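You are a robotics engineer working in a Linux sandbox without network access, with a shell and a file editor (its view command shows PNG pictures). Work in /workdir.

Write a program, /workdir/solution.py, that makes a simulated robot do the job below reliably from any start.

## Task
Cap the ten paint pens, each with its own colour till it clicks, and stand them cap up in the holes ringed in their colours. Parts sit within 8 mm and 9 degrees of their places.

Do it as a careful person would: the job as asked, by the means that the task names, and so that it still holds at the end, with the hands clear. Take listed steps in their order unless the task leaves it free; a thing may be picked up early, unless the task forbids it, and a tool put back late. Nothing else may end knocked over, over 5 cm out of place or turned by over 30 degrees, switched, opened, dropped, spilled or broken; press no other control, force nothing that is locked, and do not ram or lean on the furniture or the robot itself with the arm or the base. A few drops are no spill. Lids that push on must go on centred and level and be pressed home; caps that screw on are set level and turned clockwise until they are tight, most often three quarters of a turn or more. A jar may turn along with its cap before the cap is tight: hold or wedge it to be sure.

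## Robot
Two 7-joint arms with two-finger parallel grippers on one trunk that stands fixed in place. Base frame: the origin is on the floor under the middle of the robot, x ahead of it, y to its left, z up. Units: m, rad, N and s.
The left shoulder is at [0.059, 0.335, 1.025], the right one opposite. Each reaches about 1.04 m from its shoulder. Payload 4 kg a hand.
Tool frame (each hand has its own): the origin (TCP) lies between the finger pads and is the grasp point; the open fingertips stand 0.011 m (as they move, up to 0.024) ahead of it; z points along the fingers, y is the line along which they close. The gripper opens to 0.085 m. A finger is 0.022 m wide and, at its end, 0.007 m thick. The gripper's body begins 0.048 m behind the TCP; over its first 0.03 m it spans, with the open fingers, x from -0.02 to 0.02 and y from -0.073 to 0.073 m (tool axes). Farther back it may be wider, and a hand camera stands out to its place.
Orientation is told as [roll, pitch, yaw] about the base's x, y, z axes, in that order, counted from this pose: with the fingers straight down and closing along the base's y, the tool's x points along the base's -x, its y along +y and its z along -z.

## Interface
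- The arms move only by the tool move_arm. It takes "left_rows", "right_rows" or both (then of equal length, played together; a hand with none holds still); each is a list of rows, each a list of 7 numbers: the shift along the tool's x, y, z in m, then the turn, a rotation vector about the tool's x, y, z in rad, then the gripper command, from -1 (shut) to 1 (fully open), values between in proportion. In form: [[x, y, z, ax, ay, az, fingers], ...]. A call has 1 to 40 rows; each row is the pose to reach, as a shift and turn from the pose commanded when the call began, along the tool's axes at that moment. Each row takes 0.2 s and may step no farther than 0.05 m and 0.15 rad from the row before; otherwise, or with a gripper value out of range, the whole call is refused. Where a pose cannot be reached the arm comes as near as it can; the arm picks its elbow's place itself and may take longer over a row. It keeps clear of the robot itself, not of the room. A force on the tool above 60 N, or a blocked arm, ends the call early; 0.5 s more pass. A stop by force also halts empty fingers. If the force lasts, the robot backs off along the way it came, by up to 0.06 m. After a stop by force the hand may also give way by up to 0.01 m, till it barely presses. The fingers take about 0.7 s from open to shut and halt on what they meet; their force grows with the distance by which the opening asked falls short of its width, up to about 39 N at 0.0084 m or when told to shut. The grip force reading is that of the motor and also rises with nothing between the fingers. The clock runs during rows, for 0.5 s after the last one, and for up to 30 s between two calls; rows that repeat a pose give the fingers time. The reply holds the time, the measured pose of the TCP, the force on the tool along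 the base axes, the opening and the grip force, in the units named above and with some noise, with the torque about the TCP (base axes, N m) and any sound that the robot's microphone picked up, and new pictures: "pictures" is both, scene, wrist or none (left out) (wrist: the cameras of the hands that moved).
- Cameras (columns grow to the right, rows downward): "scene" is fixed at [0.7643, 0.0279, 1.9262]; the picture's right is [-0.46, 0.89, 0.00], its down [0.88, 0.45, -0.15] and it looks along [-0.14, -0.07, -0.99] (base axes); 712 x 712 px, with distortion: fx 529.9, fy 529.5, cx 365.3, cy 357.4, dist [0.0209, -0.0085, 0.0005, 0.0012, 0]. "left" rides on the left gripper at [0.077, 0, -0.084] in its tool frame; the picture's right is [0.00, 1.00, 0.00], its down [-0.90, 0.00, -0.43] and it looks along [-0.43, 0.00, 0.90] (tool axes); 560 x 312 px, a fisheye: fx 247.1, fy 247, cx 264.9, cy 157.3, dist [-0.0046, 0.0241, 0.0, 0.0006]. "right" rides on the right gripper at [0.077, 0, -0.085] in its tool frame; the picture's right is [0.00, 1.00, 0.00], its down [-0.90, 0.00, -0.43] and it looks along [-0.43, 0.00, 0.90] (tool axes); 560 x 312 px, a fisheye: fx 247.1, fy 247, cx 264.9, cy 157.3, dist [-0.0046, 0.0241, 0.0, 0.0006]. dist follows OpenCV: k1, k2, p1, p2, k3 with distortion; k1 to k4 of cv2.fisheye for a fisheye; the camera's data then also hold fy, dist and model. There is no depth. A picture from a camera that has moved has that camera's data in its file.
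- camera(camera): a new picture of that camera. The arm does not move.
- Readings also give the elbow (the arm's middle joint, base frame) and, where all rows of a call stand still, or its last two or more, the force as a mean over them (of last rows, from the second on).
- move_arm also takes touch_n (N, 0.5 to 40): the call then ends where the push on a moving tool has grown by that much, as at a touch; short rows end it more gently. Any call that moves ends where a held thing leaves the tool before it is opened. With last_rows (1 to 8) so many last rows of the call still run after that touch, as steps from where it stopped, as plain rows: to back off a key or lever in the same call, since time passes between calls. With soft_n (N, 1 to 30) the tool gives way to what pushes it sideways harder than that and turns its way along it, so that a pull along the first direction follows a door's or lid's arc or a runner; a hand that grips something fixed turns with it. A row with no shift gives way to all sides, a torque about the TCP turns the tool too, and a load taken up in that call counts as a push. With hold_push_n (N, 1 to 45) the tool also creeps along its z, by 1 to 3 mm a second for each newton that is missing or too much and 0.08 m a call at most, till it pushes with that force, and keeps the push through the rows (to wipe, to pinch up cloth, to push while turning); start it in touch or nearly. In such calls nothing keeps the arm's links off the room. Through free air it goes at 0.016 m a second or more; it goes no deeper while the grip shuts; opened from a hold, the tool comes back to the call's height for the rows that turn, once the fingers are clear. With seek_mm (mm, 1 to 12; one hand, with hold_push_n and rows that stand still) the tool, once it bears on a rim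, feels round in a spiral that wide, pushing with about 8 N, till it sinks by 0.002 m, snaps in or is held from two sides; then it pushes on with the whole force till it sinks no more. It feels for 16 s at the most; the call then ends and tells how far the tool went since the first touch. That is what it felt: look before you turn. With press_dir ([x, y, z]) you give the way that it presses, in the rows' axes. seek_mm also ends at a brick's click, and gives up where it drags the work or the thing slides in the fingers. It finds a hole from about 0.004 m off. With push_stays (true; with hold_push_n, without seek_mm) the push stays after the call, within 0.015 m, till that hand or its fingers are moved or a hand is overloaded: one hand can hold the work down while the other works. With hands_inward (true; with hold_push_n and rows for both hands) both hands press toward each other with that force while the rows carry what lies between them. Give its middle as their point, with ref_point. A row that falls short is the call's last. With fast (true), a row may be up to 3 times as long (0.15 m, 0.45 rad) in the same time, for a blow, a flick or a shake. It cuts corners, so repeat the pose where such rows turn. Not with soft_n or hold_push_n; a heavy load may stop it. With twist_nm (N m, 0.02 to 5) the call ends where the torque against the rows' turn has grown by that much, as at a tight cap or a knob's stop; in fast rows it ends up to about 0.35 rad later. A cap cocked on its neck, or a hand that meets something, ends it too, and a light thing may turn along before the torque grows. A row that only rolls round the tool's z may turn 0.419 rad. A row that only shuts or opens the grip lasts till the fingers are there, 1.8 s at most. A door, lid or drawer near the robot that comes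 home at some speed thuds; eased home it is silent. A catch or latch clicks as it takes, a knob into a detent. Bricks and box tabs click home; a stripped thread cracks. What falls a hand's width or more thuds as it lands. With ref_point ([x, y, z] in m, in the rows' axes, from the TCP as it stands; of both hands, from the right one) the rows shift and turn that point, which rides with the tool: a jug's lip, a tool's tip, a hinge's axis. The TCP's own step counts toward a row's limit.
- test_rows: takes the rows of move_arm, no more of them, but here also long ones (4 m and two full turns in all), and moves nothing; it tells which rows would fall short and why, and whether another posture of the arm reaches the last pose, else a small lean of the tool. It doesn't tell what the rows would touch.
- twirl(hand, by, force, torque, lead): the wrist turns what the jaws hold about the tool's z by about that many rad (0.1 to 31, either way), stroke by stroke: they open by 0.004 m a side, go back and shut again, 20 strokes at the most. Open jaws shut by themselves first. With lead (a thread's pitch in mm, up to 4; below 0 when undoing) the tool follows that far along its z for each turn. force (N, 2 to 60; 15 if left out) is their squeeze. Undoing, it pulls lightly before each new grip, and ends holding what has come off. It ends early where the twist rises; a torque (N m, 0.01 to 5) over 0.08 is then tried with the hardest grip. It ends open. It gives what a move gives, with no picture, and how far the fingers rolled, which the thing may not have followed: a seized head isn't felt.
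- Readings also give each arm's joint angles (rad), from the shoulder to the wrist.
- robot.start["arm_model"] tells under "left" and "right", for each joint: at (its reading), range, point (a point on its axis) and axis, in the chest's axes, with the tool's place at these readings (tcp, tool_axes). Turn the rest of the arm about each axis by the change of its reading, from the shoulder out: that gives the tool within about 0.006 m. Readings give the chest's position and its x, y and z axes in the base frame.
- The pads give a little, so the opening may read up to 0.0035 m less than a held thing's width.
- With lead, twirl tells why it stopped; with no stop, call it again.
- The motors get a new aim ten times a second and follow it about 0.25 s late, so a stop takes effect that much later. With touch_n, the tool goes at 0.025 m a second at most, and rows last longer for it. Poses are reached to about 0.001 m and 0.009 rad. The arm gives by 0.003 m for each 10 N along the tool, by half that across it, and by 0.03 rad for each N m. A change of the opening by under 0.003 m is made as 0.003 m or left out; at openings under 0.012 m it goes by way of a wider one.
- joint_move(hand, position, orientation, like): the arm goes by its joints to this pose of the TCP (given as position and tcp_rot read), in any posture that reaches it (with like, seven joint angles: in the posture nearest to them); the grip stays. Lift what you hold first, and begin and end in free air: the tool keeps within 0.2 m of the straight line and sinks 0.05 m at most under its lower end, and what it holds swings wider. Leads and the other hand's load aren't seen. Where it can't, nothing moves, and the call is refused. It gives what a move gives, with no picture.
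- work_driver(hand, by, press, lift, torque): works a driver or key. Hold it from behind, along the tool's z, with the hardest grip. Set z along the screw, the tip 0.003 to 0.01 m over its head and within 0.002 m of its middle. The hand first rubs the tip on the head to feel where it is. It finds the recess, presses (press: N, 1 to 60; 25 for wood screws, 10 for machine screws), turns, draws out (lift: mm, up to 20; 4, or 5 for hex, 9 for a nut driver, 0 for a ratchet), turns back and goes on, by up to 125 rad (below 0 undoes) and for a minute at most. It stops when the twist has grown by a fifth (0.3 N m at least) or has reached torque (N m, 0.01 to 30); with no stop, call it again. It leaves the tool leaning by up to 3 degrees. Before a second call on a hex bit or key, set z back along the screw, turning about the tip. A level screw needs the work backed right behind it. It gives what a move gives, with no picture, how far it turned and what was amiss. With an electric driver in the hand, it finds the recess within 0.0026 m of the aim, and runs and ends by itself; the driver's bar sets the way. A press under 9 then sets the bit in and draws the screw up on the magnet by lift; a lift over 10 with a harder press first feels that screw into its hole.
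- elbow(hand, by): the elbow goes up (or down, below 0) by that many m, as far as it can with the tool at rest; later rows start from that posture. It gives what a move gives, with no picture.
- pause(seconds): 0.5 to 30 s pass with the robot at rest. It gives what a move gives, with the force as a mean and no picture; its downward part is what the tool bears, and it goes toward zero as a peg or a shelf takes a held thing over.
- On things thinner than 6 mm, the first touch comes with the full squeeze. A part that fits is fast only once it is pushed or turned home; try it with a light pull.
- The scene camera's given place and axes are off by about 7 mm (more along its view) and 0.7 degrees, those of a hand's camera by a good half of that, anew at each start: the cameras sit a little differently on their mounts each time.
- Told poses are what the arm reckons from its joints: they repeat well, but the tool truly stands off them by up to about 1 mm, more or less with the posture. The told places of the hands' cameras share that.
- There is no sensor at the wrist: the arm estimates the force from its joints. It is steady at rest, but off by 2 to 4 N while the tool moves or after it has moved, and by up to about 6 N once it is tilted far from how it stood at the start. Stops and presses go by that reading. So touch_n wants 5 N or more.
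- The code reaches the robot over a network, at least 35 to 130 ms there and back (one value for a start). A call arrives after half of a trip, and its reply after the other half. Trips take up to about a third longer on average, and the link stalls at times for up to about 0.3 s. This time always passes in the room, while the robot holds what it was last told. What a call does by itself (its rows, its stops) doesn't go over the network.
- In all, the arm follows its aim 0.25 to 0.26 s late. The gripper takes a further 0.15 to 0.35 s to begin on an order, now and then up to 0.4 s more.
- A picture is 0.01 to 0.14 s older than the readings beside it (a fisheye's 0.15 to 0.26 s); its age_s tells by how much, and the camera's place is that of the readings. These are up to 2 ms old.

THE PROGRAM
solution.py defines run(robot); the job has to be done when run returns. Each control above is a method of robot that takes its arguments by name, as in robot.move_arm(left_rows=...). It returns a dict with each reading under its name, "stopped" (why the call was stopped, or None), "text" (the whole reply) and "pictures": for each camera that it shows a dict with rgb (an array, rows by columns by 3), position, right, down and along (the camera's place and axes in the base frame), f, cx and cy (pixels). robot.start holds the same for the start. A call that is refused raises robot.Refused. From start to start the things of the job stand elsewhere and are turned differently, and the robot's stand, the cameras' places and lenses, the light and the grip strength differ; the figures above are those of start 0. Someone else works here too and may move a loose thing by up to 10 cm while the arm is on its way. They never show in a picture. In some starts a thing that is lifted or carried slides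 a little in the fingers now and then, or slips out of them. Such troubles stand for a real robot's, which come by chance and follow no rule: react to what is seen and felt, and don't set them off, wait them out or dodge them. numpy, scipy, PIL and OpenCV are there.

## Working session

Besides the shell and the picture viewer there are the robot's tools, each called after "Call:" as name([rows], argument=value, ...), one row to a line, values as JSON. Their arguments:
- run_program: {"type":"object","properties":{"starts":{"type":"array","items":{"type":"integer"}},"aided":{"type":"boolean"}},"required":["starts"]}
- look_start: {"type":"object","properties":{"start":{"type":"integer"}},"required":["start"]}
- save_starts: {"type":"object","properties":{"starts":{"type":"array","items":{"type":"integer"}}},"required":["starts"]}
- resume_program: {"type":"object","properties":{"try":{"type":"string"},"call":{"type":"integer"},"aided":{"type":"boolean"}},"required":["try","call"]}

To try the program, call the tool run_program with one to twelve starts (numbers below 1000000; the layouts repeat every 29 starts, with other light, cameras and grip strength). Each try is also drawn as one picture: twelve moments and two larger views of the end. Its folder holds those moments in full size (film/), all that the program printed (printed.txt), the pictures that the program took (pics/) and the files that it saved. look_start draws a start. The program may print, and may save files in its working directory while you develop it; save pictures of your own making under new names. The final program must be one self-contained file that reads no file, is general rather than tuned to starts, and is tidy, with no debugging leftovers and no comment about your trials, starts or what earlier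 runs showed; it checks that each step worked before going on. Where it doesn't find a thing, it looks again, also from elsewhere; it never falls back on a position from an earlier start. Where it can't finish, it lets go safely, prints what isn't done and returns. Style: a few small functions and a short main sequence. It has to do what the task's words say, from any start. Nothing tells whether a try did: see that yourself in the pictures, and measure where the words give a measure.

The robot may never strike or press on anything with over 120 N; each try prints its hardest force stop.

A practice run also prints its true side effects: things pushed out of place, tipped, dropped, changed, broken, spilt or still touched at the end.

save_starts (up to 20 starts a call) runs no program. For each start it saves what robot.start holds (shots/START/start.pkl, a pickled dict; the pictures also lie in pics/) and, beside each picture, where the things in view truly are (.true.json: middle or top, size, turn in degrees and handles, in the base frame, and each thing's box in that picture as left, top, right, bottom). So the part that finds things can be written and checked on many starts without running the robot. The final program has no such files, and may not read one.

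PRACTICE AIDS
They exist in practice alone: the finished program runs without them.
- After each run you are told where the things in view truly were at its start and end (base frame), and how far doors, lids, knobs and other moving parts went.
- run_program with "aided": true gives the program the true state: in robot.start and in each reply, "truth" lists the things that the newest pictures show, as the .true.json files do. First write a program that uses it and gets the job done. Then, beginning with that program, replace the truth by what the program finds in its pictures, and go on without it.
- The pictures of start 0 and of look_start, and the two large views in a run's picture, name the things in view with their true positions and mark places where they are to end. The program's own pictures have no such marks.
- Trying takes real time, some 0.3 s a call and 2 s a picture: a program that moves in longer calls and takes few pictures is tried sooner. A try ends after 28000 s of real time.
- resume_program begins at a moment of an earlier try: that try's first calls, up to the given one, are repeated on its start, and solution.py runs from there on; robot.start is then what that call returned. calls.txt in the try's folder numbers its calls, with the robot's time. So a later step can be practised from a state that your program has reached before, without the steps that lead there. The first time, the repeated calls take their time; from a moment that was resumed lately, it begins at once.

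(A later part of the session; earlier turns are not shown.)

View /workdir/v/a.png

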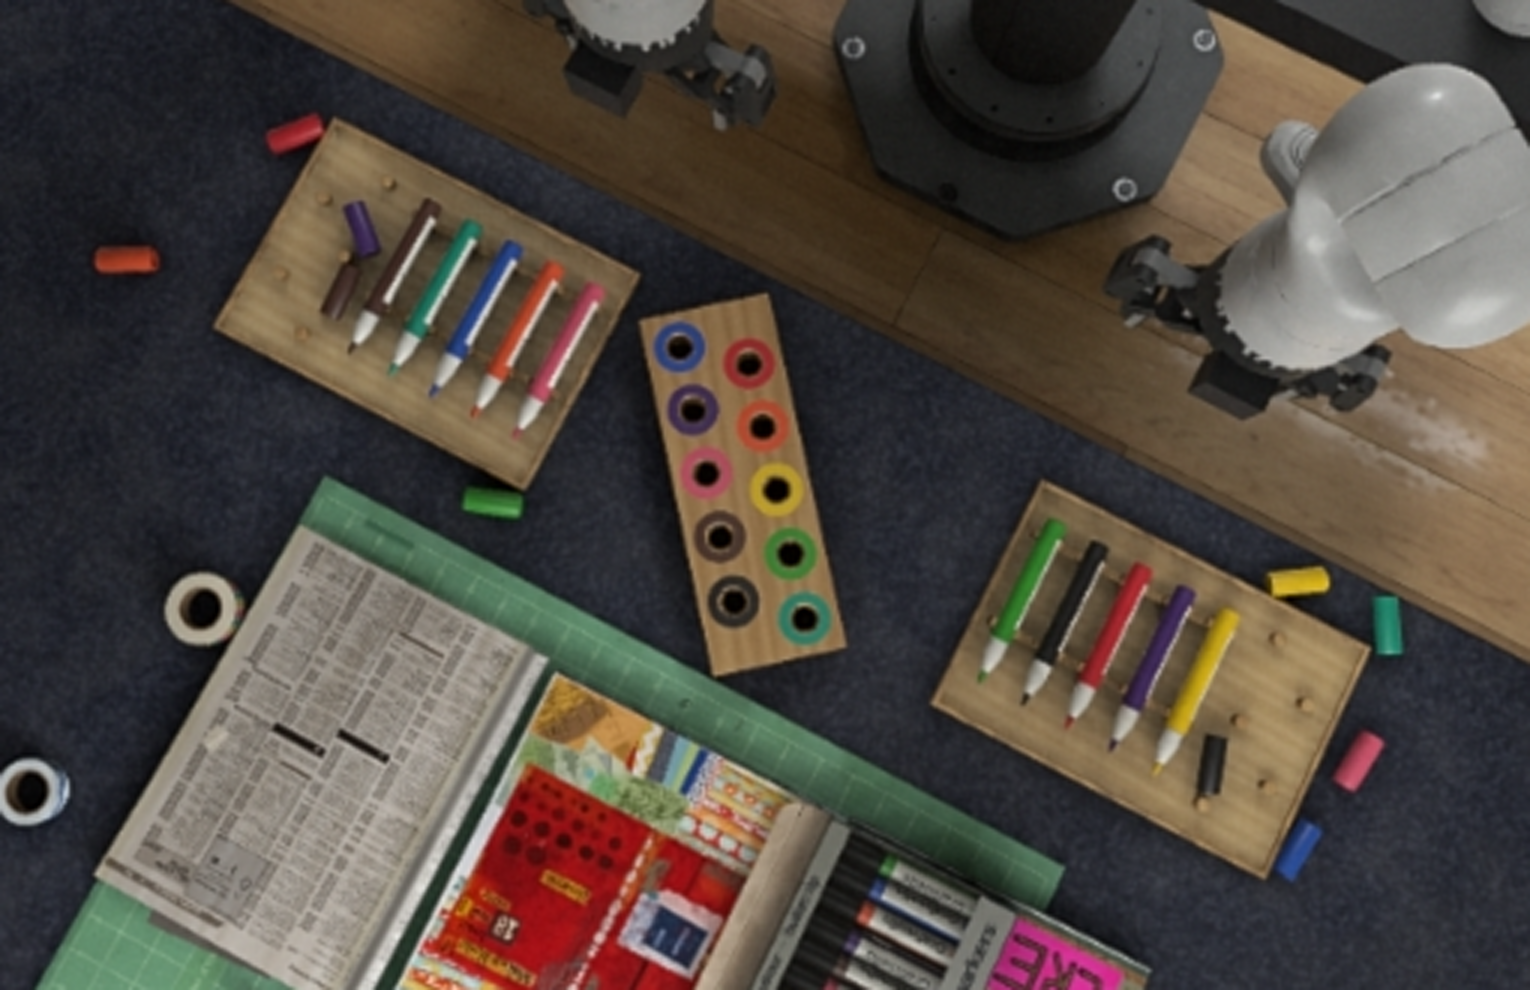

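View /workdir/v/b.png

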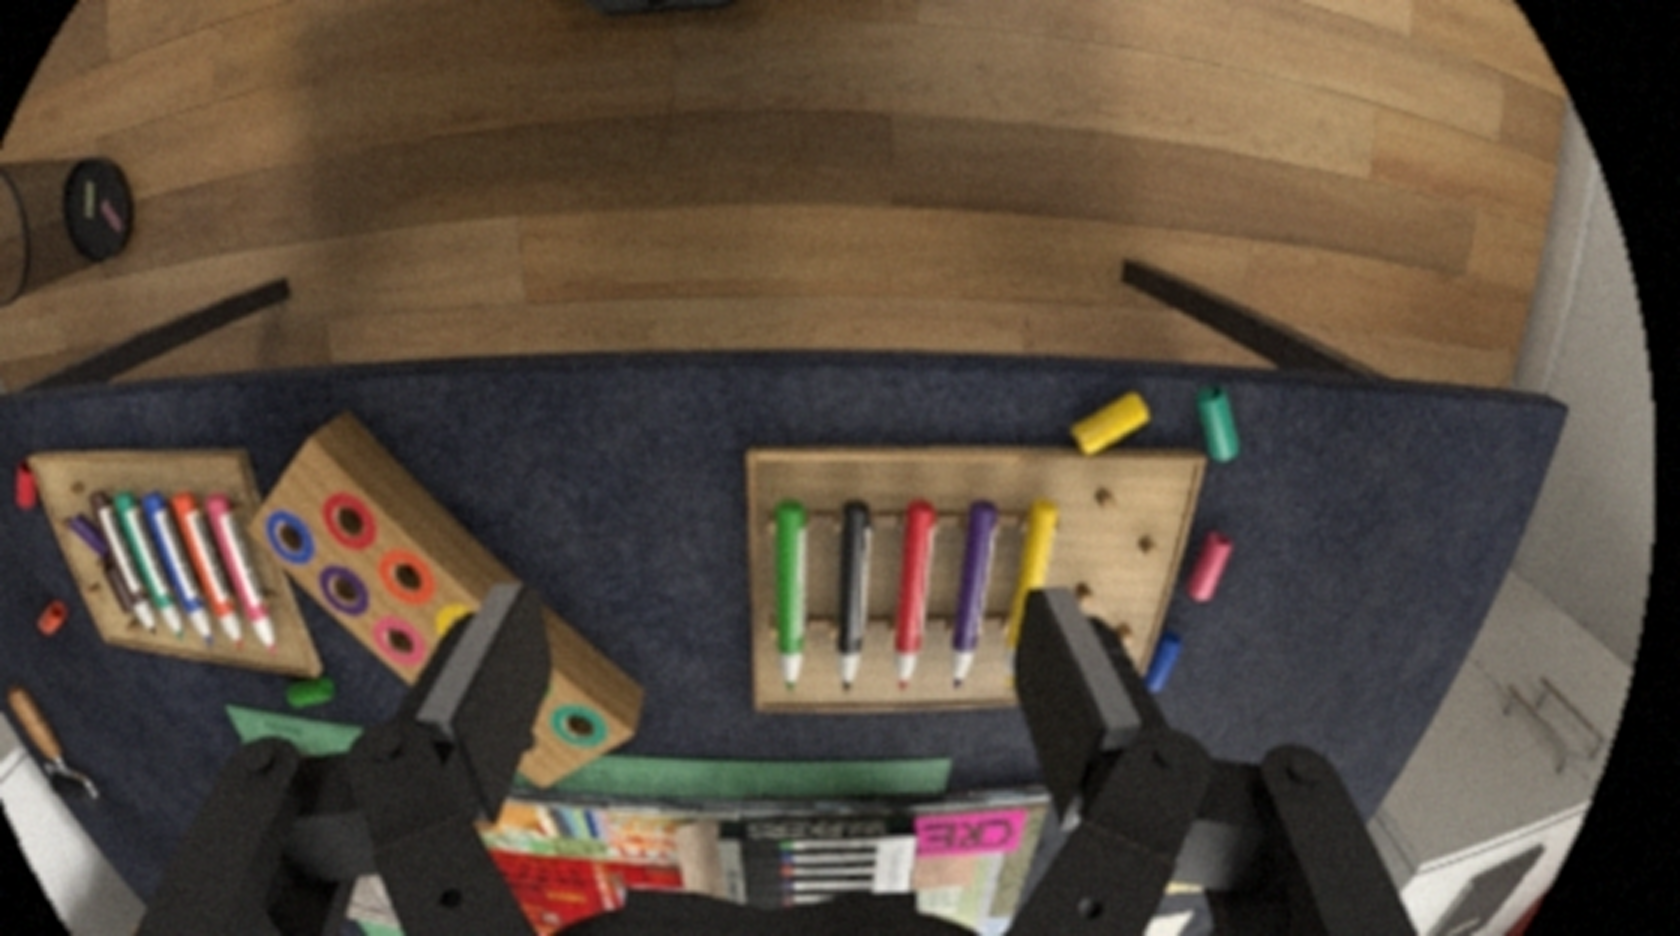

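View /workdir/v/c.png

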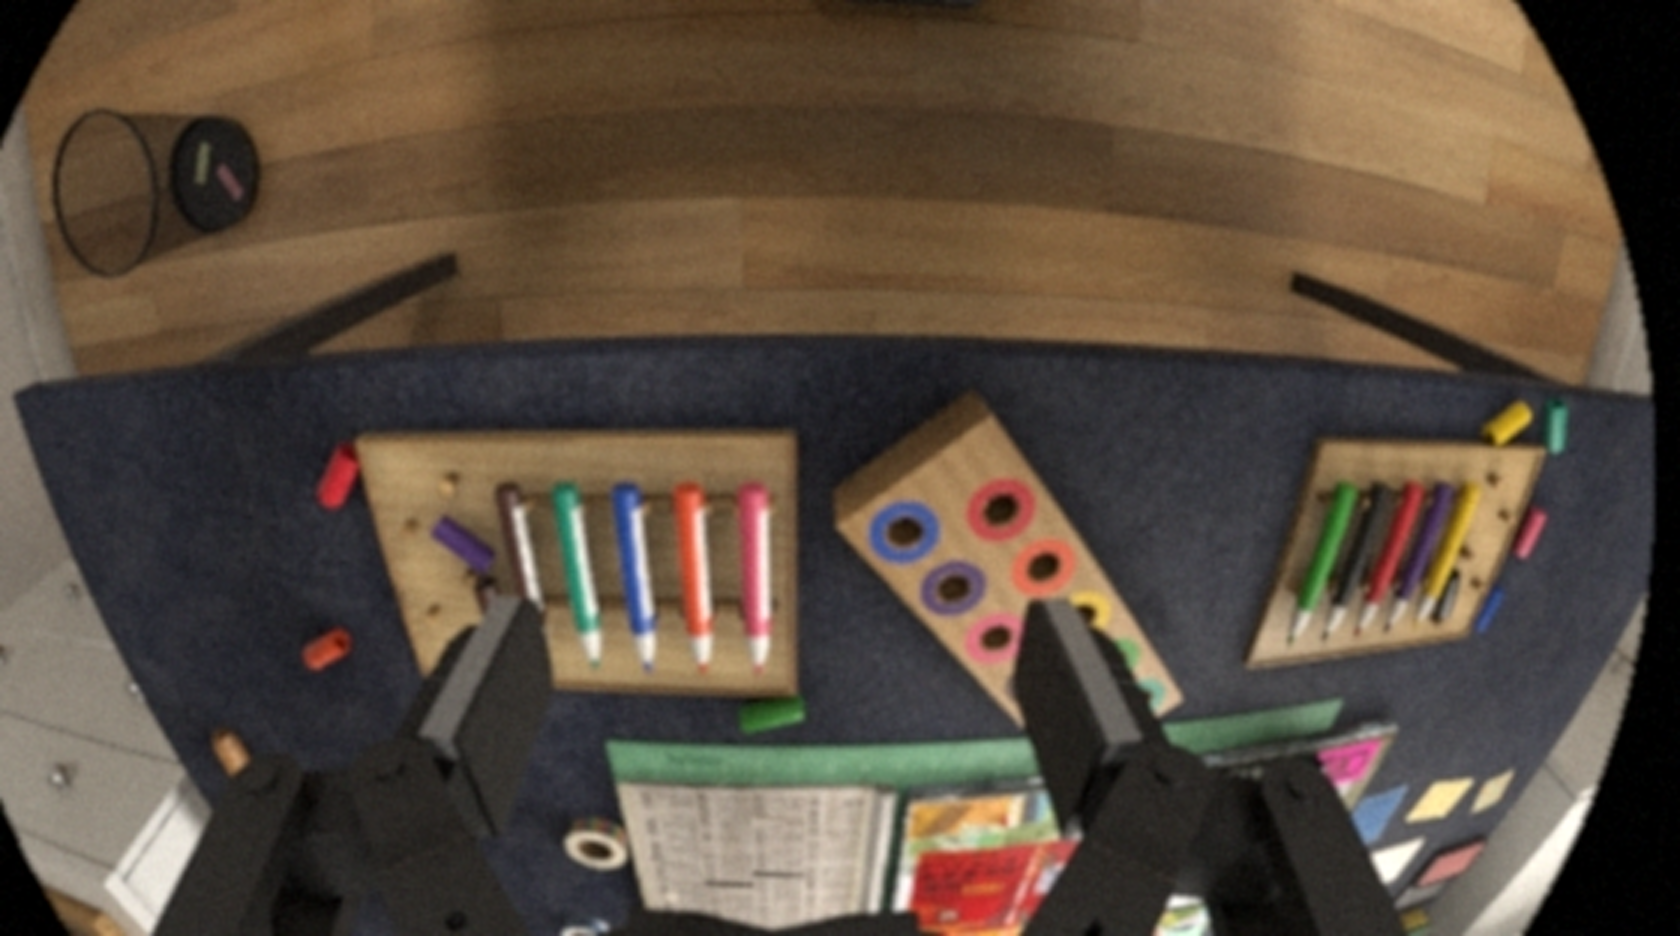

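```bash
cd /workdir; cat > util.py <<'E'
import pickle, json, cv2, numpy as np
def load(s): return pickle.load(open(f'shots/{s}/start.pkl','rb'))
def truth(s):
    T={}
    for c in ['scene','left','right']:
        for t in json.load(open(f'shots/{s}/pics/000_{c}.true.json'))['things']:
            T[t['name']]=t
    return T
def project(p,P):
    d=np.asarray(P,float)-np.asarray(p['position'])
    x,y,z=d@np.asarray(p['right']),d@np.asarray(p['down']),d@np.asarray(p['along'])
    k=p['dist']
    if p['model']=='fisheye':
        r=np.hypot(x,y)+1e-12; t=np.arctan2(r,z); t2=t*t
        td=t*(1+t2*(k[0]+t2*(k[1]+t2*(k[2]+t2*k[3]))))
        u,v=x/r*td,y/r*td
    else:
        a,b=x/z,y/z; r2=a*a+b*b; s=1+r2*(k[0]+r2*(k[1]+r2*k[4]))
        u=a*s+2*k[2]*a*b+k[3]*(r2+2*a*a); v=b*s+k[2]*(r2+2*b*b)+2*k[3]*a*b
    return np.stack([p['cx']+p['f']*u,p['cy']+p['fy']*v],-1)
def ortho(p,z,x0,x1,y0,y1,res):
    # rows: x decreasing; cols: y decreasing
    xs=np.arange(x1,x0,-res); ys=np.arange(y1,y0,-res)
    X,Y=np.meshgrid(xs,ys,indexing='ij')
    uv=project(p,np.stack([X,Y,np.full_like(X,z)],-1)).astype(np.float32)
    return cv2.remap(p['rgb'],uv[...,0],uv[...,1],cv2.INTER_CUBIC)
E
python3 -c "
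from util import *
for k in range(4):
    ims=[]
    for s in range(k*8,min(29,k*8+8)):
        p=load(s)['pictures']['scene']
        o=ortho(p,0.775,0.40,0.95,-0.62,0.65,0.0013)[...,::-1].copy()
        cv2.putText(o,str(s),(5,25),0,0.9,(255,255,255),2)
        ims.append(o)
    while len(ims)<8: ims.append(ims[0]*0)
    cv2.imwrite(f'v/m{k}.png',np.vstack([np.hstack(ims[i:i+2]) for i in range(0,8,2)]))
"
```

```text
(no output)
```

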